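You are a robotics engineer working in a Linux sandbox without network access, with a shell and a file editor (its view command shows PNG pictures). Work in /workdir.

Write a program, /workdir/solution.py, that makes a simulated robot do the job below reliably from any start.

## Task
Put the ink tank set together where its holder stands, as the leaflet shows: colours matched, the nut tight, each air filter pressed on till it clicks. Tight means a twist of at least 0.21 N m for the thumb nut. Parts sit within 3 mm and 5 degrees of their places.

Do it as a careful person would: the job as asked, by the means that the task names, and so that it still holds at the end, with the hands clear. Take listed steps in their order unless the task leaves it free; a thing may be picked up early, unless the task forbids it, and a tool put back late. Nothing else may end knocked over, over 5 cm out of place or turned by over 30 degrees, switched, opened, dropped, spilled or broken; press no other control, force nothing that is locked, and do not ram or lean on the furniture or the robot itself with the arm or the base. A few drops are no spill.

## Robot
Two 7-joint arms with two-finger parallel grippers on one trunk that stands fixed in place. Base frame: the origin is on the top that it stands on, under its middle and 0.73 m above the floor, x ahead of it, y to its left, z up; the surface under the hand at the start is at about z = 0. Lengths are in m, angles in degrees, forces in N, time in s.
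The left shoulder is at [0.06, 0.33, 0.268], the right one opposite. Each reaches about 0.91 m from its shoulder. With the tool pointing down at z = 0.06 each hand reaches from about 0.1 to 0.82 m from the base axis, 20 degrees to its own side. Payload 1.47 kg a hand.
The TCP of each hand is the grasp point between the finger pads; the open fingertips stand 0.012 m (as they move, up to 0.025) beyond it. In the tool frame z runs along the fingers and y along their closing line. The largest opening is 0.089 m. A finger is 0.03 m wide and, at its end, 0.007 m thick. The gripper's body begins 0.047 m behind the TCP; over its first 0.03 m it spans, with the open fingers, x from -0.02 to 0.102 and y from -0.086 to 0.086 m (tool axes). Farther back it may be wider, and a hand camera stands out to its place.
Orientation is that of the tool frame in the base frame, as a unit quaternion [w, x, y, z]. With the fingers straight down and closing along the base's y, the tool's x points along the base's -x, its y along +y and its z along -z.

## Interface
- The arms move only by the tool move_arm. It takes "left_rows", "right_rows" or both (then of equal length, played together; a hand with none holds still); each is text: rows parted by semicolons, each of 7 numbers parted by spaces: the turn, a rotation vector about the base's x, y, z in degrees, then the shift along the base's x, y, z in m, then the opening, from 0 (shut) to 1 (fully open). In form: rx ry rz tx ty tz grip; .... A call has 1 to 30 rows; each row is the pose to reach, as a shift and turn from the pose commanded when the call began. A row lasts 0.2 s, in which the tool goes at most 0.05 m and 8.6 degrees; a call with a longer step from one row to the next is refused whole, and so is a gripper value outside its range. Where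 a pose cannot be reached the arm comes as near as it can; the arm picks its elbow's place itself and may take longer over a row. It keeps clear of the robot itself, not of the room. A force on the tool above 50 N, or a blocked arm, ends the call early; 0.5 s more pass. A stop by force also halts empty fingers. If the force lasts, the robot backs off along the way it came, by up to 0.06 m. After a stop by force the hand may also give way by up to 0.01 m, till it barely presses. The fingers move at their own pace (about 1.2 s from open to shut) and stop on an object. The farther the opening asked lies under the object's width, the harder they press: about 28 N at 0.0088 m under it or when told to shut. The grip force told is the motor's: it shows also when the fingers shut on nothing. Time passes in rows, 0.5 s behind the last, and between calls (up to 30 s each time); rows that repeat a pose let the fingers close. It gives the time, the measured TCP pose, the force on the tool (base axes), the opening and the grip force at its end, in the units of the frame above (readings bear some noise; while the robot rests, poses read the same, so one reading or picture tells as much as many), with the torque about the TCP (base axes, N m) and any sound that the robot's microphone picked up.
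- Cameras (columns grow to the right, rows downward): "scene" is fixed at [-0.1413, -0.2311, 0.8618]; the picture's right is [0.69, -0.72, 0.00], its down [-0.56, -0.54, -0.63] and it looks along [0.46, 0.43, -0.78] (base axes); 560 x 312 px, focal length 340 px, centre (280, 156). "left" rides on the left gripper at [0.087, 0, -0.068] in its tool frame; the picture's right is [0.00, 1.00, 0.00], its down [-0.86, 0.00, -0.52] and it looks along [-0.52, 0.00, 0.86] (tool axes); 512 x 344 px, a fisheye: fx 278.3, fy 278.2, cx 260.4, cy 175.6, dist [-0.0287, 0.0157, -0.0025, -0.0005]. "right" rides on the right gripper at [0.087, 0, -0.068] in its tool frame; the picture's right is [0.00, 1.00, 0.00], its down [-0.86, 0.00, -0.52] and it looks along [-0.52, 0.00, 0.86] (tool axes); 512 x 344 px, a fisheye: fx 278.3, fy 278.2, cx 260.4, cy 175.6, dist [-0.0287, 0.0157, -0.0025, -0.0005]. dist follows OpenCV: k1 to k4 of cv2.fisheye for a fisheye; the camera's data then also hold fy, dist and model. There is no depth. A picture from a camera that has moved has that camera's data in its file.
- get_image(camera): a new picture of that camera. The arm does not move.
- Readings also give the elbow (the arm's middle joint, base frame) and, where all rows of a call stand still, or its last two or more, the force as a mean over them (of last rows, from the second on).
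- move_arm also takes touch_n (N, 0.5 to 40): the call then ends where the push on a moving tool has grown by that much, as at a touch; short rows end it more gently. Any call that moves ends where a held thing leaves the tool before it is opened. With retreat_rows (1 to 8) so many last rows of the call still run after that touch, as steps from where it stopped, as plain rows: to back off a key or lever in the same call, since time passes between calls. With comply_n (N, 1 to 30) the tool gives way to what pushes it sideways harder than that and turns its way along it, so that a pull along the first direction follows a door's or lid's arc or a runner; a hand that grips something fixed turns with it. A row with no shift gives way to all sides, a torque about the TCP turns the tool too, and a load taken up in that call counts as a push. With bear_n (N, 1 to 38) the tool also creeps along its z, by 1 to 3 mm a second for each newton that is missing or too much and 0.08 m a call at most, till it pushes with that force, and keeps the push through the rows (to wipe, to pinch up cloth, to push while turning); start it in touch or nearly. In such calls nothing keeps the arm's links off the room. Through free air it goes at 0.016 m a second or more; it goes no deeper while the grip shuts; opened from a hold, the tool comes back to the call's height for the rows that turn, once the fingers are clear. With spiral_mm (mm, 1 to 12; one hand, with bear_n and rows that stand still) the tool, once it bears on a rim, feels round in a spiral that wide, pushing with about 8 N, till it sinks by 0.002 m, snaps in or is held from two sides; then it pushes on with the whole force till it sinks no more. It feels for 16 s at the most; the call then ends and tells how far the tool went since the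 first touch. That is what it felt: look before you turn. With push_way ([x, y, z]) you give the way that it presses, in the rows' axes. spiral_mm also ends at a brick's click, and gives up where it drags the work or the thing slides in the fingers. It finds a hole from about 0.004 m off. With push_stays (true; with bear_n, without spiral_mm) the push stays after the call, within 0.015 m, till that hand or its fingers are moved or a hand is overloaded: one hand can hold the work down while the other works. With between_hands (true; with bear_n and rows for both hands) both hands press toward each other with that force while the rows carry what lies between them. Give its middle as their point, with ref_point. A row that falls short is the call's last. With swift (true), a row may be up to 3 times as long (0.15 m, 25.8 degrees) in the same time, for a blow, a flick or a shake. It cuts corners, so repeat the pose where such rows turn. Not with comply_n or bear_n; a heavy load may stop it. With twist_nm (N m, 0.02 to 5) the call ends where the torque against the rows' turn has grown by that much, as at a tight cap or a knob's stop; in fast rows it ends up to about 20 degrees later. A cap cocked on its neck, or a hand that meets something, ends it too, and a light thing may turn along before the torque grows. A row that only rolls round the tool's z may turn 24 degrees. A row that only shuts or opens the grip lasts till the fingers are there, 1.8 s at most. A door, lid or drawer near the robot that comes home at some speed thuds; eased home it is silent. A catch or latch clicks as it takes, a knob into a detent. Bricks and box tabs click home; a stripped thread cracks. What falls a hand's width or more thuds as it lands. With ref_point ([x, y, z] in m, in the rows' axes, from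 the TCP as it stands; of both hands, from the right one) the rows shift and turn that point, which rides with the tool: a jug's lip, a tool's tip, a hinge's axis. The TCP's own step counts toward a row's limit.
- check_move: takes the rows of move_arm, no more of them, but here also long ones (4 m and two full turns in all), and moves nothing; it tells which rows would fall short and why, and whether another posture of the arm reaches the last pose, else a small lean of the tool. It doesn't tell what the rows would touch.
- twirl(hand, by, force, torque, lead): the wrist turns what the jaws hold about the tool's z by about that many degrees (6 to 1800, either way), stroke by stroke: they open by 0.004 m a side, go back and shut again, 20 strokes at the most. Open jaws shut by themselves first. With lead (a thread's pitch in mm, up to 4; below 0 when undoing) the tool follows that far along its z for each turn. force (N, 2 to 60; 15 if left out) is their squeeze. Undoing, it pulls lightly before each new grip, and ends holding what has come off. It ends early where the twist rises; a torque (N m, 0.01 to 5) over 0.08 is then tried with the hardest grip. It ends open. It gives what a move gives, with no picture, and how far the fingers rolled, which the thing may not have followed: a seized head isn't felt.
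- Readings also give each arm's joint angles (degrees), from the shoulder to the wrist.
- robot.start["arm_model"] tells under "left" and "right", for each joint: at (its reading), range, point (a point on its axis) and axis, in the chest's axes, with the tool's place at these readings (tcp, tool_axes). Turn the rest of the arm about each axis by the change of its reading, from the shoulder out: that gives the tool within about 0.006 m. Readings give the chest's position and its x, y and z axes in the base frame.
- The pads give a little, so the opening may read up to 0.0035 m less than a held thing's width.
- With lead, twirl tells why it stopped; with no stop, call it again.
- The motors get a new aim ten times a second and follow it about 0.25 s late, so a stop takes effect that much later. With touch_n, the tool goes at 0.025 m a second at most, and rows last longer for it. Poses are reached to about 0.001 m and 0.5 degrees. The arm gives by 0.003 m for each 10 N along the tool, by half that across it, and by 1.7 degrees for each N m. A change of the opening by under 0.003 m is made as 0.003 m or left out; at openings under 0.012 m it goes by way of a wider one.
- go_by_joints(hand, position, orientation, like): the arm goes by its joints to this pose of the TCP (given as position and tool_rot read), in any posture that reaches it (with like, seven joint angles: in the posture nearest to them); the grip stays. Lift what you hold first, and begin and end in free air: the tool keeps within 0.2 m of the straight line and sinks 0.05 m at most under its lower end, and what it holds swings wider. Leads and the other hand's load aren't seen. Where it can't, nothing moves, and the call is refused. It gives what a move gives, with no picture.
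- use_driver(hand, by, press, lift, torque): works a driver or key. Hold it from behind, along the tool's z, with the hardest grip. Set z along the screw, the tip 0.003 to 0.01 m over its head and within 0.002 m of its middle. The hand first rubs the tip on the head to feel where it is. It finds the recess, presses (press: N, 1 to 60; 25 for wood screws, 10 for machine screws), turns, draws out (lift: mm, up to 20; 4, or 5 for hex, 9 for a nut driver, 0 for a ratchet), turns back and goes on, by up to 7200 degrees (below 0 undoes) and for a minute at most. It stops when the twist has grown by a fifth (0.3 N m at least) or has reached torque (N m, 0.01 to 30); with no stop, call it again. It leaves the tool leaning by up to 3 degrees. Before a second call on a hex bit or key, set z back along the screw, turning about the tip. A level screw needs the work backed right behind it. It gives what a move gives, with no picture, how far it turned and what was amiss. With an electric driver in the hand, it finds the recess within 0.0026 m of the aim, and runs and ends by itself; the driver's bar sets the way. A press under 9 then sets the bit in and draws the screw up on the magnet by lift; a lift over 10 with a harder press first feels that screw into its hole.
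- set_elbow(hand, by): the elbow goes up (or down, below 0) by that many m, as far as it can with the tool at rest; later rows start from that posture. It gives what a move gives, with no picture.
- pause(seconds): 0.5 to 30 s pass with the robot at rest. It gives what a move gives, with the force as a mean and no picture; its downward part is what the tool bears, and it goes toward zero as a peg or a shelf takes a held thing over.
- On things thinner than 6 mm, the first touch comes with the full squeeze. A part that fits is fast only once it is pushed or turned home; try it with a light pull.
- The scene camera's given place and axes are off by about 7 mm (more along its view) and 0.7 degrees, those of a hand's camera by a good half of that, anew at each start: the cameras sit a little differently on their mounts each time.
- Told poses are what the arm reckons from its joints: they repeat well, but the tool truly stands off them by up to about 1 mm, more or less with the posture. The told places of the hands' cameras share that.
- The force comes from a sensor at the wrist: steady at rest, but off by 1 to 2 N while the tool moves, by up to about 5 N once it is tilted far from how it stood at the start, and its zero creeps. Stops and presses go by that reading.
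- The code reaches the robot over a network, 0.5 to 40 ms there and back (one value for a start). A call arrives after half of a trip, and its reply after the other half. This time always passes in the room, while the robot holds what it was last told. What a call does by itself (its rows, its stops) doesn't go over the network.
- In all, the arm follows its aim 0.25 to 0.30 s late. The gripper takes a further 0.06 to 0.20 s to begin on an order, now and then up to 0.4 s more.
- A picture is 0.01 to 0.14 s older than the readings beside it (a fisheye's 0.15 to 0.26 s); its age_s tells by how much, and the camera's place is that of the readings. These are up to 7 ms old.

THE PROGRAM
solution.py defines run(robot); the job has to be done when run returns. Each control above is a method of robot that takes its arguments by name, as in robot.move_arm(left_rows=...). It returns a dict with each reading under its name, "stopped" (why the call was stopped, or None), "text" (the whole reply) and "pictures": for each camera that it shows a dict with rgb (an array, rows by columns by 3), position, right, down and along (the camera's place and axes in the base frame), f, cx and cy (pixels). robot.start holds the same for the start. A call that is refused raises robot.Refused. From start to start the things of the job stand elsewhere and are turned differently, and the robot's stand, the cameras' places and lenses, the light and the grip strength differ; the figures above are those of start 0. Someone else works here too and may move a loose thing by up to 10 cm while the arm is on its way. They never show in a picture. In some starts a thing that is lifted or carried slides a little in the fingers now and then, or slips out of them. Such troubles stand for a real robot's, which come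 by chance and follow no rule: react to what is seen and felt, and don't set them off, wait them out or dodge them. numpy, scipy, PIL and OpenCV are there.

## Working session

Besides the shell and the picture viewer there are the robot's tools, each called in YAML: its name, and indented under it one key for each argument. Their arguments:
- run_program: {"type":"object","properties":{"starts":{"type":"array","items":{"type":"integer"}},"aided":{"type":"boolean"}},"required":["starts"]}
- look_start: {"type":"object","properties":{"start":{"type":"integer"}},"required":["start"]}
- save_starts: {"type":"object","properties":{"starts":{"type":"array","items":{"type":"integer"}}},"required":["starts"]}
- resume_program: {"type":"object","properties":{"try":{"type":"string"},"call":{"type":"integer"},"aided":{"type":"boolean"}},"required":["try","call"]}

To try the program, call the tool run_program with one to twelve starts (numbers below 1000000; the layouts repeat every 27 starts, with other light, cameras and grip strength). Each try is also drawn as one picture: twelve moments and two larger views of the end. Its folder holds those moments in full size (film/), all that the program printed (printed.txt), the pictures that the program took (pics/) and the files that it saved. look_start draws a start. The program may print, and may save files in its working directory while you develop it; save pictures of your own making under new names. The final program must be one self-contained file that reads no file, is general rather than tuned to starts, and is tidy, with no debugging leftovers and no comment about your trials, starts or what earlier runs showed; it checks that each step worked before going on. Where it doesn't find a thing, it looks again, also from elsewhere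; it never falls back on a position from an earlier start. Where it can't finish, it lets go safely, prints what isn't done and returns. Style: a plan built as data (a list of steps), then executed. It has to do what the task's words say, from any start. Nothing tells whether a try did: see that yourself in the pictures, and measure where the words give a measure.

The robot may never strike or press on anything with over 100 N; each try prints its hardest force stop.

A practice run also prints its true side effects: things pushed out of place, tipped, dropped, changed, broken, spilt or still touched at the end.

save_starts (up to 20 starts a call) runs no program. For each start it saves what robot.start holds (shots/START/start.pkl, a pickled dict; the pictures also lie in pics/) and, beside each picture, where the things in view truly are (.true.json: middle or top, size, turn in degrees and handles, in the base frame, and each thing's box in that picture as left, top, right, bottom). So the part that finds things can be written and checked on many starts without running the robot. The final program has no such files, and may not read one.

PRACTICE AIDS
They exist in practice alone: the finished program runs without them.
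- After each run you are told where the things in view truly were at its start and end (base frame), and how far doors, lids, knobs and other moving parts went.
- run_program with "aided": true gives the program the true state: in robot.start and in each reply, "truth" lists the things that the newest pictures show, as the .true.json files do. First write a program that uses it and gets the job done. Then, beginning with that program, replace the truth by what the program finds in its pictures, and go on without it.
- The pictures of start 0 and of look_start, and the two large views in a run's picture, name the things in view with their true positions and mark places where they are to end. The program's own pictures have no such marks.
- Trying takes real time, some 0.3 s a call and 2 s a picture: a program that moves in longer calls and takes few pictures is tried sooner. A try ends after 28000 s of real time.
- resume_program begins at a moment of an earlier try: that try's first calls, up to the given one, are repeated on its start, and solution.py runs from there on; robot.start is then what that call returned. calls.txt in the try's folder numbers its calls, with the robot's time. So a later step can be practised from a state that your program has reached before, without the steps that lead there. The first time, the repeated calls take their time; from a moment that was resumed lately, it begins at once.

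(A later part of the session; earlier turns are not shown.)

```bash
cd /workdir; wc -l dev/p*.py dev/tail.py; cat dev/mk.sh; ls runs | tail -20
```

```text
   63 dev/p0_head.py
   84 dev/p1_kin.py
  142 dev/p2_shapes.py
   54 dev/p3_parts.py
  263 dev/p4_vision.py
  271 dev/p5_find.py
  286 dev/p6_plan.py
   20 dev/p7_things.py
  204 dev/p8_arm.py
  475 dev/p9_job.py
   86 dev/tail.py
 1948 total
cd /workdir/dev; cat p[0-9]*.py > core.py
if [ -n "$1" ]; then cat core.py $1 > ../solution.py; fi
007_start9
008_start9
009_start9
010_start9
011_start4
012_start0
012_start3
012_start9
013_start28
013_start29
013_start31
013_start32
013_start33
013_start35
013_start38
013_start40
013_start41
013_start42
013_start43
013_start44
```

```bash
cd /workdir; cat dev/p9_job.py
```

```text
# ---------------------------------------------------------------- the job

SWEEP = [((0.16, 0.55), 0), ((0.40, 0.50), 0), ((0.27, 0.56), -90), ((0.28, 0.30), -90), ((0.15, 0.15), 0),
         ((0.40, 0.17), 0), ((0.28, 0.05), 90), ((0.28, -0.18), 90), ((0.39, -0.12), 0), ((0.15, -0.12), 0)]
RESTING = (0.01, 0.01, STILL, STILL, STILL, 0.2)  # slack of a pose that can only have been pushed along
STANDING = (0.002, 0.002, 0.0003, 0.001, 0.001, 0.003)  # and of the holder's from one view to the next
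SEATED = (0.0005, 0.0005, 0.0005, 0.003, 0.003, 0.003)  # and of a part in its seat
NUT_TORQUE, NUT_TEST = 0.3, 0.25
TRIES = 10


@dataclass
class Seat:
    """A part's place in the holder's frame, with two heights over it."""
    at: np.ndarray
    rim: float  # where the part first meets what it goes into or onto
    rest: float = 0.0  # where it comes to rest till it is turned or pressed home


def make_seats(inks):
    lid = POCKET_FLOOR + LID_TOP
    seats = {"clamp bar": Seat(shift(z=lid), STUD_TOP - lid),
             "thumb nut": Seat(shift(z=lid + BAR_THICK), STUD_TOP - lid - BAR_THICK, 0.0065)}
    for name, ink in INKS.items():
        y = POCKETS[inks.index(ink)]
        seats[f"{name} tank"] = Seat(shift(SPIGOT, y, POCKET_FLOOR), HOLDER_TOP - POCKET_FLOOR)
        seats[f"{name} filter"] = Seat(shift(0, y, POCKET_FLOOR + NIPPLE_TOP - 0.0075), 0.0075, 0.0015)
    return seats


def levelled(at, about=(0, 0, 0)):
    """The same pose without its tilt; the point about stays where it is."""
    rot = turn(Z, heading(at[:3, 0]))
    return pose(rot, apply(at, about) - rot @ about)


class Job:
    """The steps that a plan is made of. Each raises Trouble unless it has seen or felt that it worked."""

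    def __init__(self, robot):
        self.things = make_things()
        self.holder = self.things["holder"]
        self.room = Room([Chain(robot.start, hand).shoulder for hand in ("left", "right")], list(self.things.values()))
        self.arms = [Arm(robot, hand, self.room) for hand in ("left", "right")]
        self.arm = None  # the one at work
        self.inks = self.seats = None
        self.fitted, self.clicked, self.astray = [], [], []
        self.sweeps = 0
        self.troubled = False

    # ---- looking

    def employ(self, arm):
        """Put this arm to work, with the other one parked out of its way."""
        if arm is not self.arm:
            idle = self.arms[arm is self.arms[0]]
            idle.body.neighbour = arm.body.balls(arm.joints)
            idle.travel(idle.body.parking)
            for one, other in permutations(self.arms):
                one.body.neighbour = other.body.balls(other.body.chain.inverse(other.body.parking)[0])
            self.arm = arm
        if self.seats and not arm.calibrated:
            views = self.circle(self.holder.middle, 4)
            balance(arm.lens, views)
            self.calibrate(views)

    def sweep(self):
        """Views of the whole area, from other sides each time."""
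        self.sweeps += 1
        turned, slant = (0, 150, -70)[self.sweeps % 3 - 1], 20 if self.sweeps < 4 else 35
        return sum((self.arm.look_at(np.r_[xy, 0.02], side + turned, slant, 0.36) for xy, side in SWEEP), [])

    def circle(self, target, count, distance=0.25):
        """Close views of a place from all round."""
        outward = heading(target - self.arm.body.chain.shoulder)
        sides = outward + (np.arange(count) - (count - 1) / 2) * 360 / count
        if self.arm.joints[6] > 0:
            sides = sides[::-1]
        views = sum((self.arm.look_at(target, side, 32, distance) for side in sides), [])
        if not views:
            raise Trouble("there is no way to get a close look")
        return views

    def calibrate(self, views):
        """Find how the hand's camera truly sits, and with it where and which way round the holder stands."""
        lens, holder, fits = self.arm.lens, self.holder, []
        for offset in product((0, -0.008, 0.008), repeat=2):
            lens.error = error = np.r_[offset, np.zeros(4)]
            for sighting, flip in product(Search(self.room, holder, views).run(holder.middle, 0.15)[:1], (0, 180)):
                start = levelled(sighting.at) @ shift(SPIGOT) @ pose(turn(Z, flip)) @ shift(-SPIGOT)
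                start[2, 3], lens.error = BOARD_TOP, error
                fits.append((*calibrate(lens, holder.shape, start, views, self.room.others(holder)), lens.error))
            if any(share > 0.72 for _, share, _ in fits):
                break
        if not any(share > 0.52 for _, share, _ in fits):
            lens.error = np.zeros(6)
            raise Trouble("the holder doesn't look as it should")
        at, _, lens.error = max(fits, key=lambda fit: fit[1])
        holder.at, self.arm.calibrated = levelled(at), True

    def read_patches(self, views):
        """The inks that the holder's patches ask for, pocket by pocket."""
        votes = np.zeros((len(POCKETS), BLACK + 1))
        for view, (k, y) in product(views, enumerate(POCKETS)):
            points = apply(self.holder.at, [(x, y + d, z) for x, z in ((-0.033, POCKET_FLOOR), (-0.023, 0.022))
                                            for d in (-0.007, 0, 0.007)])
            uv = view.project(points)
            shown = view.lens.shows(uv) & (view.cast(unit(points - view.camera[:3, 3]), self.room.others())[0] == PATCH)
            votes[k] += [sample(like, uv) @ shown for like in view.like[:BLACK + 1]]
        inks = max(permutations(INKS.values()), key=lambda order: votes[range(len(order)), order].sum())
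        if (votes.argmax(1) == inks).sum() < 3:
            raise Trouble("the holder's patches can't be read")
        return inks

    def assembly(self, *but):
        """The holder's shape with the parts that are in it."""
        parts = [solid.shifted(self.seats[part.name].at[:3, 3])
                 for part in self.fitted if part not in but for solid in part.shape.solids]
        return Shape(holder_shape(self.inks).solids + parts, 0.005)

    def confirm(self, thing, guess):
        """Look for a thing closely round where it is guessed to be."""
        for _ in range(2):
            middle = apply(guess, thing.shape.middle)
            search = Search(self.room, thing, self.circle(middle, 3, 0.23 + 0.6 * thing.shape.radius))
            sightings = search.run(middle, 0.16)[:1]
            if not any(sighting.sure for sighting in sightings):
                sightings.append(search.fit(guess, LEANING))
            best = max(sightings, key=lambda sighting: sighting.rank)
            if np.linalg.norm(apply(best.at, thing.shape.middle) - middle) < 0.04:
                if best.sure:
                    thing.at = best.at
                return best.sure
            guess = best.at
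        return False

    def locate(self, thing, sweeps=3):
        """Make sure where a thing is: first where it was, then wherever new sweeps suggest."""
        if thing.at is not None and self.confirm(thing, thing.at):
            return True
        for _ in range(sweeps):
            if any(self.confirm(thing, sighting.at) for sighting in Search(self.room, thing, self.sweep()).run()[:3]):
                return True
        if thing is not self.holder:
            thing.at = None
        return False

    def watch(self, view, near, *but):
        """Make sure that the loose things round a place still are where they were."""
        moved = []
        for thing in self.room.things:
            if thing not in but and thing.at is not None and np.linalg.norm(thing.middle[:2] - near[:2]) < 0.22:
                match = view.match(thing.shape, thing.at, 3, self.room.others(thing))
                if match.expected > 20 and match.weight.sum() < 0.25 * match.expected and thing.doubts < 2:
                    thing.doubts += 1
                    moved.append(thing)
        if moved:
            raise Trouble(f"the {moved[0].name} is no longer where it was", *moved)

    def follow_holder(self, seat):
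        """Look at the holder from where the hand is, which also shows how a part sits in the fingers."""
        holder, view = self.holder, self.arm.look()
        at, share = refine(holder.shape, holder.at, [view], STANDING, self.room.others(holder), reaches=(5, 3, 2, 2))
        if share < 0.4:
            raise Trouble("the holder is no longer where it was", holder)
        holder.at = levelled(at, seat.at[:3, 3])
        return view

    def sits(self, thing):
        """Whether a part has been found at its seat."""
        seat = self.seats[thing.name]
        off = inv(self.holder.at @ seat.at) @ thing.at
        turned = 0 if thing.is_round else min(gap(off, pose(turn(Z, spin)))[1] for spin in thing.spins)
        return (math.hypot(*apply(off, thing.shape.middle)[:2] - thing.shape.middle[:2]) < 0.003
                and -0.004 < off[2, 3] < seat.rest + 0.004 and max(turned, tilt_of(off) / (1 + thing.is_round)) < 5)

    def looks_seated(self, part, views, height=0.0):
        """Whether the views show a part that high over its seat."""
        others = [(self.assembly(part), self.holder.at), *self.room.others(self.holder, part)]
        at = shift(z=height) @ self.holder.at @ self.seats[part.name].at
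        return refine(part.shape, at, views, SEATED, others, reaches=(3, 2))[1] > (0.12 if part.paint == METAL else 0.3)

    # ---- handling

    def take(self, thing, move):
        arm = self.arm
        arm.travel(move.take)
        arm.set_grip(move.width + 2 * GAP)
        view, take = arm.look(), move.take
        self.watch(view, thing.middle, thing)
        for closer in True, False:
            at, share = refine(thing.shape, thing.at, [view], RESTING, self.room.others(thing))
            if share < 0.35 or np.linalg.norm(apply(at, thing.shape.middle) - thing.middle) > 0.006:
                raise Trouble(f"the {thing.name} is no longer where it was", thing)
            take, thing.at = at @ inv(thing.at) @ take, at
            if not closer or gap(arm.tool, take)[0] < 0.11:
                break
            arm.go(backed(take, 0.07))
            view = arm.look()
        arm.go(backed(take, gap(arm.tool, take)[0] - 0.005))
        if arm.creep(take) > 0.003:
            arm.body.refused.append(take)
            raise Trouble(f"the hand met something on its way to the {thing.name}", thing)
        if arm.stopped:
            arm.step(0.001 * Z)
        short = apply(inv(arm.tool), take[:3, 3]) * (1, 0, 1)
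        arm.take_up(thing, shift(*short) @ move.held, move.width)
        arm.rise()

    def put_down(self, *ups):
        """Put the part in the hand down on a free spot, with the first of these axes up that can be."""
        arm, thing = self.arm, self.arm.load
        arm.look()
        for up in ups:
            places, costs = resting_places(arm.body, thing, up)
            merit = arm.body.appraise(places @ inv(arm.held), arm.width, self.room.obstacles()) - costs
            if np.isfinite(merit).any():
                break
        else:
            raise Trouble(f"there is no place for the {thing.name}")
        place = places[merit.argmax()]
        arm.travel(place @ inv(arm.held))
        self.watch(arm.look(), place[:3, 3])
        tool = place @ inv(arm.held)
        if arm.creep(backed(tool, 0.012)) > 0.003 or arm.creep(shift(z=0.008) @ tool) > 0.003:
            arm.body.refused.append(tool)
            raise Trouble(f"something is in the way of the {thing.name}")
        arm.creep(shift(z=-DROP - 0.002) @ tool, 4.0)
        arm.release()
        arm.rise()

    def lower(self, seat, twin):
        """Let the part in the hand down onto its seat; tell whether it got there."""
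        arm = self.arm

        def over(height):
            return shift(z=height) @ self.holder.at @ twin @ inv(arm.held)

        def spare():
            return arm.tool[2, 3] - over(seat.rest)[2, 3]

        if arm.creep(over(seat.rim + 0.012)) > 0.003:
            return False
        self.follow_holder(seat)
        arm.go(over(seat.rim + 0.005))
        arm.step(np.zeros(3))
        tare, lead_in = arm.force, seat.rim - seat.rest
        caught = lead_in > 0.01  # the depth alone tells that a part with a long way in has gone in
        for last in False, False, True:
            arm.creep(shift(z=-spare() - 0.004) @ arm.tool)
            if caught and abs(spare()) < min(0.005, lead_in / 2):
                return True
            if not last:
                caught |= arm.feel_for_hole(tare)
        return False

    def insert(self, seat):
        arm, thing = self.arm, self.arm.load
        twins = thing.twins(seat.at)

        def merits():
            return arm.body.appraise(self.holder.at @ twins @ inv(arm.held), arm.width, self.room.obstacles())

        best = merits().argmax()
        arm.travel(self.holder.at @ twins[best] @ inv(arm.held))
        arm.heard = ""
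        for _ in range(2):
            self.follow_holder(seat)
            if not np.isfinite(merits()[best]):
                raise Trouble(f"the {thing.name} can't be fitted as it is held")
            if self.lower(seat, twins[best]) or "snap" in arm.heard:
                break
            arm.rise()
        else:
            raise Trouble(f"the {thing.name} doesn't go on", self.holder)
        arm.release()
        thing.at = shift(z=seat.rest) @ self.holder.at @ seat.at
        if "snap" in arm.heard:
            self.clicked.append(thing)
        arm.go(shift(z=0.05) @ arm.tool)
        views = [self.follow_holder(seat)]
        if not any(self.looks_seated(thing, views, height) for height in {seat.rest, 0.0}):
            raise Trouble(f"the {thing.name} doesn't look seated")

    def come_over(self, thing, width, tips):
        """Bring the fingers, that far open, to just over a fitted round part; tell the pose with their tips at that height."""
        seat = self.seats[thing.name]
        held = shift(z=finger_reach(width) + tips) @ pose(turn(X, 180))
        twins, others = thing.twins(seat.at), [(self.assembly(thing), self.holder.at), *self.room.obstacles(self.holder)]
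        for arm in sorted(self.arms, key=lambda a: a is not self.arm):
            merit = arm.body.appraise(self.holder.at @ twins @ inv(held), width, others)
            if np.isfinite(merit).any():
                break
        else:
            raise Trouble(f"no hand gets at the {thing.name}")
        self.employ(arm)
        place = twins[merit.argmax()] @ inv(held)
        if gap(arm.tool, self.holder.at @ place)[1] < 20 and math.dist(arm.tool[:2, 3], (self.holder.at @ place)[:2, 3]) < 0.015:
            arm.go(shift(z=0.04) @ self.holder.at @ place)
        else:
            arm.travel(self.holder.at @ place)
        self.follow_holder(seat)
        return self.holder.at @ place

    def recover(self):
        """Get the hand free and up, find what is astray, and put down what the hand still holds."""
        arm = self.arm
        if arm:
            if not arm.load and arm.grip == 0:
                arm.release()
            arm.rise()
        while self.astray:
            thing = self.astray.pop()
            if thing in self.room.things:
                self.locate(thing, 3 if thing is self.holder else 1)
        if arm and arm.load:
            self.put_down(*arm.load.ups)
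        self.troubled = False

    # ---- the steps

    def survey(self):
        """Find the board, the holder, the inks that it asks for and the loose parts."""
        self.seats = None
        self.employ(self.arms[0])
        views = self.sweep()
        balance(self.arm.lens, views)
        sightings = self.room.find_board(views) and Search(self.room, self.holder, views).run()
        if not sightings:
            raise Trouble("the holder isn't found")
        self.holder.at = sightings[0].at
        close = self.circle(self.holder.middle, 4)
        self.calibrate(close)
        self.inks = self.read_patches(close)
        self.holder.shape = self.assembly()
        self.room.find_board(views + close)
        for thing in list(self.things.values())[1:]:
            sightings = Search(self.room, thing, views + close).run()
            thing.at = sightings[0].at if sightings else None
            if sightings and not sightings[0].sure:
                self.confirm(thing, thing.at)
            if len(thing.props) > 1 and sightings and thing.at[2, 3] > BOARD_TOP + BLOCK_HEIGHT / 2:
                self.room.fixtures["blocks"] = blocks_shape(), thing.at
        self.seats = make_seats(self.inks)

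    def fit(self, name):
        """Bring a part to its seat, by way of a free spot where it can't be taken as it has to go in."""
        thing, seat = self.things[name], self.seats[name]
        for _ in range(4):
            if not self.locate(thing):
                raise Hopeless(f"the {name} isn't found")
            if self.sits(thing):
                break
            choice = choose_move([arm.body for arm in self.arms], thing, self.holder.at @ seat.at)
            if choice is None:
                raise Trouble(f"no hand gets at the {name}")
            k, move = choice
            self.employ(self.arms[k])
            self.take(thing, move)
            if move.up is None:
                self.insert(seat)
                break
            self.put_down(move.up, *thing.ups)
        else:
            raise Trouble(f"the {name} can't be taken as it has to go in")
        self.room.things.remove(thing)
        self.fitted.append(thing)
        self.holder.shape = self.assembly()
        for other in self.room.things:
            other.doubts = 0

    def tighten(self, name):
        """Run the nut down till it takes the torque, and try that it holds."""
        nut, seat = self.things[name], self.seats[name]
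        width, tips = nut.holds[0].width, 0.015
        home = self.come_over(nut, width, tips)
        arm = self.arm
        arm.set_grip(width + 2 * GAP)
        height = np.clip(nut.at[2, 3] - (self.holder.at @ seat.at)[2, 3], 0, seat.rest)
        if arm.creep(shift(z=height) @ home) > 0.003:
            raise Trouble("the hand met something on its way to the nut", self.holder)
        for _ in range(10):
            arm.call("twirl", hand=arm.hand, by=720, lead=1.0, torque=NUT_TORQUE, force=20)
            arm.grip, stopped = arm.opening, arm.stopped
            height = arm.tool[2, 3] - home[2, 3]
            nut.at = shift(z=height) @ self.holder.at @ seat.at
            if height < -0.0005:
                arm.step(-height * Z)
            if stopped and arm.resists_twist(NUT_TEST):
                if height < 0.003:
                    return
                arm.call("twirl", hand=arm.hand, by=-360, lead=-1.0, force=40)  # it binds before it is down
        raise Trouble("the nut doesn't get tight")

    def click(self, name):
        """Press a filter home with the shut fingertips."""
        thing = self.things[name]
        if thing in self.clicked:
            return
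        top = self.come_over(thing, 0.0, FILTER_HEIGHT)
        arm = self.arm
        arm.set_grip(0.0)
        arm.go(shift(z=0.008) @ top)
        arm.heard = ""
        if not 0.001 < arm.creep(shift(z=-0.005) @ top, 3.0) < 0.011:
            raise Trouble(f"the {name} isn't felt where it should be", self.holder)
        if "snap" not in arm.heard and not arm.press_till_click():
            raise Trouble(f"the {name} doesn't click")
        self.clicked.append(thing)

    def review(self):
        """Look at the finished set from all round."""
        holder = self.holder
        views = self.circle(holder.middle, 3, 0.27)
        holder.at = levelled(refine(holder.shape, holder.at, views, STANDING, self.room.others(holder))[0])
        for part in self.fitted:
            if not self.looks_seated(part, views):
                raise Trouble(f"the {part.name} doesn't look seated")

    def withdraw(self):
        if self.arm:
            self.arm.travel(self.arm.body.parking)


# ---------------------------------------------------------------- the plan

@dataclass(eq=False)
class Step:
    title: str
    action: callable
    arguments: tuple = ()
    needs: tuple = ()  # the steps that have to have worked before it
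    tries: int = TRIES


def make_plan(job):
    survey = Step("find the holder and the parts", job.survey, tries=3)
    tanks = [Step(f"put the {ink} tank into its pocket", job.fit, (f"{ink} tank",), (survey,)) for ink in INKS]
    bar = Step("lay the clamp bar over the tanks", job.fit, ("clamp bar",), tuple(tanks))
    nut = Step("put the thumb nut on the stud", job.fit, ("thumb nut",), (bar,))
    tight = Step("tighten the thumb nut", job.tighten, ("thumb nut",), (nut,), 3)
    plan = [survey, *tanks, bar, nut, tight]
    for ink in INKS:
        on = Step(f"put the {ink} filter on its tank", job.fit, (f"{ink} filter",), (nut,))
        plan += [on, Step(f"press the {ink} filter till it clicks", job.click, (f"{ink} filter",), (on,), 4)]
    return plan + [Step("check the finished set", job.review, (), tuple(plan), 2),
                   Step("take the hands clear", job.withdraw, tries=4)]


def attempt(robot, job, step):
    """Try a step till it has worked; tell whether it has."""
    for _ in range(step.tries):
        try:
            if job.troubled:
                job.recover()
            step.action(*step.arguments)
            return True
        except (Trouble, robot.Refused) as trouble:
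            print(f"{step.title}: {trouble}")
            job.troubled = True
            job.astray += [thing for thing in getattr(trouble, "astray", ()) if thing not in job.astray]
            if isinstance(trouble, Hopeless):
                break
    return False


def run(robot):
    job = Job(robot)
    undone = []
    for step in make_plan(job):
        if any(need in undone for need in step.needs) or not attempt(robot, job, step):
            undone.append(step)
    print("Not done: " + "; ".join(step.title for step in undone) if undone else "The set is put together.")
```

```bash
cd /workdir; cat dev/p8_arm.py dev/p7_things.py dev/tail.py
```

```text
# ---------------------------------------------------------------- an arm at work

class Trouble(Exception):
    """A try at a step went wrong; astray are the things that have to be found anew."""

    def __init__(self, why, *astray):
        super().__init__(why)
        self.astray = astray


class Hopeless(Trouble):
    """Trying again wouldn't help."""


class Arm:
    """One arm's controls, with what it last read and what it holds."""

    def __init__(self, robot, hand, room):
        self.robot, self.hand, self.room = robot, hand, room
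        self.body = Body(robot.start, hand, room)
        self.lens = Lens(robot.start["pictures"][hand])
        self.calibrated = False
        self.load = self.held = self.width = None  # the part in the fingers, its pose there and its width
        self.heard = ""
        self.read(robot.start)
        self.grip = self.opening

    def read(self, reply):
        w, *xyz = reply[f"{self.hand}_tool_rot"]
        self.tool = pose(Rotation.from_quat([*xyz, w]).as_matrix(), reply[f"{self.hand}_position"])
        self.joints = np.array(reply[f"{self.hand}_joint angles"])
        self.force = np.array(reply[f"{self.hand}_ft_force"])
        self.opening = reply[f"{self.hand}_opening"]
        self.stopped = reply.get("stopped")
        self.heard += str(reply.get("heard") or "")

    def call(self, control, **arguments):
        self.read(getattr(self.robot, control)(**arguments))
        if self.load and self.opening < self.width - 0.005:
            thing = self.load
            self.unload()
            raise Trouble(f"the {thing.name} slipped out of the fingers", thing)

    def expect_free_way(self):
        """A move that should have met nothing must not have been stopped."""
        if self.stopped:
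            why = self.stopped
            self.call("pause", seconds=1.0)
            raise Trouble(f"the {self.hand} arm was stopped: {why}")

    def rows(self, steps, **options):
        """Play steps, each a turn and a shift from the commanded pose."""
        text = ";".join(" ".join(f"{v:.5f}" for v in (*step, min(1.0, self.grip / WIDEST))) for step in steps)
        self.call("move_arm", **{f"{self.hand}_rows": text}, **options)

    def step(self, by):
        self.rows([(0, 0, 0, *by)] * 3)

    def toward(self, target, pace, **options):
        spin = Rotation.from_matrix(target[:3, :3] @ self.tool[:3, :3].T).as_rotvec(degrees=True)
        way = target[:3, 3] - self.tool[:3, 3]
        count = min(30, math.ceil(max(np.linalg.norm(way) / pace, np.linalg.norm(spin) / 6, 1)))
        self.rows(np.outer(np.arange(1, count + 1) / count, [*spin, *way]), **options)

    def expect_at(self, target):
        if not np.less(gap(self.tool, target), (0.004, 3)).all():
            self.body.refused.append(target)
            raise Trouble(f"the {self.hand} arm fell short")

    def go(self, target):
        """Go straight to a pose through free air."""
        self.toward(target, 0.02)
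        self.expect_free_way()
        self.expect_at(target)

    def creep(self, target, touch=5.0):
        """Go straight toward a pose till something is touched; tell how far off that was."""
        self.toward(target, 0.004, touch_n=touch)
        if not self.stopped:
            self.expect_at(target)
        return gap(self.tool, target)[0]

        self.grip = opening
        self.rows([np.zeros(6)])

    def balls(self):
        hand = hand_balls(self.opening)
        return np.vstack([hand, shape_balls(self.load.shape, self.held)]) if self.load else hand

    def rise(self):
        target = aloft(self.tool, self.balls())
        if gap(self.tool, target)[0] > 0.003:
            self.go(target)

    def swing(self, joints, splits=2):
        tool = self.body.chain.forward(joints)[0][0]
        *xyz, w = Rotation.from_matrix(tool[:3, :3]).as_quat().tolist()
        try:
            self.call("go_by_joints", hand=self.hand, position=tool[:3, 3].tolist(), orientation=[w, *xyz], like=joints.tolist())
        except self.robot.Refused as refusal:
            if not splits:
                raise Trouble(f"the {self.hand} arm can't get there: {refusal}") from refusal
            self.swing((self.joints + joints) / 2, splits - 1)
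            self.swing(joints, splits - 1)
        self.expect_free_way()

    def travel(self, target):
        """Rise, and cross over to where the way to the target leaves the cruising height."""
        self.rise()
        route = self.body.route(self.joints, target, self.balls(), self.room.obstacles())
        try:
            if route is None:
                raise Trouble(f"the {self.hand} arm has no free way")
            for joints in route:
                self.swing(joints)
        except Trouble as trouble:
            if not trouble.astray:
                self.body.refused.append(target)
            raise

    def look(self):
        self.call("pause", seconds=0.5)
        view = View(self.robot.get_image(camera=self.hand)["pictures"][self.hand], self.lens, self.tool, self.opening)
        if self.load:
            self.held = inv(self.tool) @ find_load(view, self.load.shape, self.tool @ self.held)
            view.riders.append((self.load.shape, self.tool @ self.held))
        return view

    def look_at(self, target, side, slant, distance):
        """A view of the target from about there, in a list that is empty if the arm can't get there."""
        tool = self.body.vantage(target, side, slant, distance, self.balls(), self.room.obstacles())
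        if tool is None:
            return []
        try:
            self.travel(tool)
        except Trouble as trouble:
            if trouble.astray:
                raise
            return []
        return [self.look()]

    def take_up(self, thing, held, width):
        """Shut the fingers on a part and make sure that it is between them."""
        self.set_grip(0.0)
        if abs(self.opening - width + 0.0005) > 0.003:
            raise Trouble(f"the fingers didn't shut on the {thing.name}", thing)
        self.load, self.held, self.width = thing, held, width
        self.room.things.remove(thing)

    def unload(self):
        """The part has left the fingers: it is taken to rest under where it was."""
        thing, at = self.load, self.tool @ self.held
        xy = apply(at, thing.shape.middle)[:2]
        thing.at = thing.rested(at[:3, :3], xy, self.room.level(xy, thing))
        self.room.things.append(thing)
        self.load = None

    def release(self):
        if self.load:
            self.unload()
        self.set_grip(self.opening + 2 * GAP)

    def relax(self, tare):
        """Give way till the tool hardly presses on anything."""
        for _ in range(6):
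            push = self.force - tare
            if np.linalg.norm(push) < 2.5:
                break
            self.step(0.0004 * push)

    def feel_for_hole(self, tare):
        """Bear down and feel round; tell whether the part went in or is held from the sides."""
        self.rows([np.zeros(6)] * 4, bear_n=9, spiral_mm=4)
        caught = "sank" in (self.stopped or "")
        self.relax(tare)
        return caught

    def press_till_click(self):
        """Press down in small steps that give way sideways, so that the push stays straight; then ease off."""
        self.step(np.zeros(3))
        tare, way = self.force, np.zeros(3)
        self.heard = ""
        for _ in range(18):
            push = self.force - tare
            if "snap" in self.heard or push[2] > 38 or self.stopped:
                break
            by = np.array([0.0003 * push[0], 0.0003 * push[1], -0.002])
            self.step(by)
            way += by
        if not self.stopped:
            self.step(-way)
        self.relax(tare)
        return "snap" in self.heard

    def resists_twist(self, torque):
        """Grip what is between the fingers and try to turn it on."""
        self.set_grip(0.0)
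        self.rows(np.outer(np.arange(1, 29) * 0.25, [*self.tool[:3, 2], 0, 0, 0]), twist_nm=torque)
        resists = "torque" in (self.stopped or "")
        self.release()
        return resists


# ---------------------------------------------------------------- the things of the job

def make_things():
    """The holder and its parts by name, in the order in which they are best told from each other."""
    round_ups, all_round = (Z, Y, -Z), tuple(range(0, 360, 15))
    tank_holds = (Hold(X, 0.05, 0.058, True), Hold(X, 0.05, 0.04), Hold(X, 0.05, 0.07),
                  Hold(Y, 0.034, 0.04), Hold(Y, 0.034, 0.058), Hold(Y, 0.034, 0.07))
    bar_holds = (Hold(X, 0.028, 0.003, True), Hold(X, 0.028, 0.008, True))
    nut_holds = (Hold(X, 0.03, 0.021, True), Hold(X, 0.03, 0.018))
    filter_holds = (Hold(X, 0.021, 0.009, True), Hold(X, 0.021, 0.013))
    things = [Thing("holder", holder_shape(), WHITE),
              Thing("clamp bar", bar_shape(), METAL, (Z,), (0, 180), bar_holds, (BLOCK_HEIGHT, 0.0)),
              *(Thing(f"{name} tank", tank_shape(ink), ink, (Z, X, -X, Y, -Y), (0,), tank_holds)
                for name, ink in INKS.items()),
              Thing("thumb nut", nut_shape(), BLACK, (*round_ups, turn(X, -61) @ Z), all_round, nut_holds),
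              *(Thing(f"{name} filter", filter_shape(ink), ink, round_ups, all_round, filter_holds, rights=20.0)
                for name, ink in INKS.items())]
    return {thing.name: thing for thing in things}


# ================= development only
import pickle, time, functools, traceback, os
np.set_printoptions(precision=4, suppress=True, linewidth=220)
class Dev:
    out=None; clock=0; n=0; npic=0; truth=None; depth=0
def say(*a):
    if Dev.out is None: Dev.out=open(os.environ.get('DEVLOG','log.txt'),'w')
    print('%4d %5.0f'%(Dev.n,Dev.clock),*a,file=Dev.out,flush=True)
def mm(v): return '['+' '.join('%.1f'%(1000*x) for x in v)+']'
def sp(at): return 'None' if at is None else mm(at[:3,3])+' tilt %.1f yaw %.1f'%(tilt_of(at),heading(at[:3,0]))
class Proxy:
    def __init__(s,robot):
        s.r,s.start,s.Refused=robot,robot.start,robot.Refused; s.f=open('calls.pkl','wb'); s.dump('start',{},robot.start)
    def dump(s,name,kw,o):
        if isinstance(o,dict):
            o=dict(o); o['pictures']={c:dict(p,rgb=cv2.imencode('.png',p['rgb'])[1]) for c,p in (o.get('pictures') or {}).items()}
        pickle.dump((name,kw,o),s.f); s.f.flush()
    def __getattr__(s,name):
        def f(**kw):
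            Dev.n+=1
            try: o=getattr(s.r,name)(**kw)
            except s.Refused as e: s.dump(name,kw,str(e)); say('REFUSED',name,str(e)[:200]); raise
            s.dump(name,kw,o); note(name,kw,o); return o
        return f
def note(name,kw,o):
    Dev.clock=o.get('clock',Dev.clock)
    if name=='get_image': Dev.npic+=1; return
    h=kw.get('hand') or ('right' if 'right_rows' in kw else 'left')
    odd=o.get('stopped') or o.get('heard') or 'out of reach' in o['text']
    if odd or name=='twirl' or any(k in kw for k in('touch_n','bear_n','twist_nm')) or (name=='move_arm' and kw[h+'_rows'].count(';')in(0,2)):
        opts={k:v for k,v in kw.items() if 'rows' not in k and k not in('position','orientation','like','hand')}
        say('    .',name,opts or '',mm(o[h+'_position']),'F',o[h+'_ft_force'],'op',o[h+'_opening'],'HEARD '+str(o['heard']) if o.get('heard') else '',(o.get('stopped') or '').split('): ')[-1][:70],[l[:150] for l in o['text'].split('\n') if 'out of reach' in l or 'since the first' in l or 'rolled' in l or 'stops so far' in l] or '')
def hook(owner,name,after=None,before=None):
    g=globals(); f=g[name] if owner is None else getattr(owner,name)
    @functools.wraps(f)
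    def w(*a,**k):
        if before: before(*a,**k)
        r=f(*a,**k)
        if after: after(r,*a,**k)
        return r
    if owner is None: g[name]=w
    else: setattr(owner,name,w)
def quiet(owner,name):
    f=globals()[name] if owner is None else getattr(owner,name)
    def w(*a,**k):
        Dev.depth+=1
        try: return f(*a,**k)
        finally: Dev.depth-=1
    if owner is None: globals()[name]=w
    else: setattr(owner,name,w)
quiet(Search,'run'); quiet(None,'find_load')
Dev.best=[]
def _ref(r,shape,at,views,*a,**k):
    Dev.best.append(r[1])
    if not Dev.depth: say('  refine pic',Dev.npic,'r %.3f'%shape.radius,'d',mm(apply(r[0],shape.middle)-apply(at,shape.middle)),'rot',Rotation.from_matrix(r[0][:3,:3]@at[:3,:3].T).as_rotvec(degrees=True).round(1),'share %.2f'%r[1])
hook(None,'refine',_ref)
hook(None,'calibrate',lambda r,lens,*a:say('  calibrate',sp(r[0]),'share %.2f'%r[1],mm(lens.error)))
hook(Search,'run',lambda r,s,*a:say('  search',s.thing.name,'pic',Dev.npic,len(s.views),'views:',' | '.join('%s q %.2f sh %.2f'%(sp(x.at),x.quality,x.share) for x in r[:3])))
hook(None,'find_load',lambda r,v,sh,at:say('  in hand pic',Dev.npic,'d',mm((apply(r,sh.middle)-apply(at,sh.middle))@v.tool[:3,:3]),'rot %.1f'%gap(r,at)[1],'shares %.2f %.2f'%(Dev.best[0],max(Dev.best))),lambda *a:Dev.best.clear())
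hook(Job,'looks_seated',lambda r,s,p,*a:say('  seated',p.name,r,'%.2f'%Dev.best[-1]))
quiet(Job,'looks_seated')
hook(None,'choose_move',lambda r,b,t,s:say('  move',None if r is None else '%s merit %.1f w %.3f up %s tool %s held %s'%('LR'[r[0]],r[1].merit,r[1].width,r[1].up,sp(r[1].take),mm(r[1].held[:3,3]))))
def _watch(s,view,near,*but):
    o=[]
    for t in s.room.things:
        if t not in but and t.at is not None and np.linalg.norm(t.middle[:2]-near[:2])<0.22:
            m=view.match(t.shape,t.at,3,s.room.others(t))
            if m.expected>20: o.append('%s %.2f/%d'%(t.name,m.weight.sum()/m.expected,m.expected))
    say('  watch pic',Dev.npic,o)
hook(Job,'watch',None,_watch)
hook(Job,'lower',lambda r,s,seat,twin:say('  lowered',r,'off',mm((s.arm.tool@s.arm.held)[:3,3]-(s.holder.at@seat.at)[:3,3]),'rest %.1f'%(seat.rest*1000)))
hook(Job,'read_patches',lambda r,*a:say('  inks',r))
hook(Room,'find_board',lambda r,s,v:say('  board',r and (sp(s.board[1]),mm(s.board[0].high))))
hook(Job,'put_down',lambda r,s,*a:say('  put down',sp(s.room.things[-1].at)))
hook(Body,'route',lambda r,*a:(r is None or len(r)>1) and say('  route',r and len(r)))
hook(Body,'vantage',lambda r,s,t,*a:r is None and say('  no vantage',t))
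hook(None,'attempt',None,lambda r,j,s:say('STEP',s.title))
hook(Trouble,'__init__',lambda r,s,*a:say('TROUBLE',a[0]))
def _end(r,robot,job,step):
    if not r: say('FAILED',step.title)
hook(None,'attempt',_end)
_run=run
def run(robot):
    _run(Proxy(robot)); say('END pics',Dev.npic,'cpu %.0f'%time.process_time())
```

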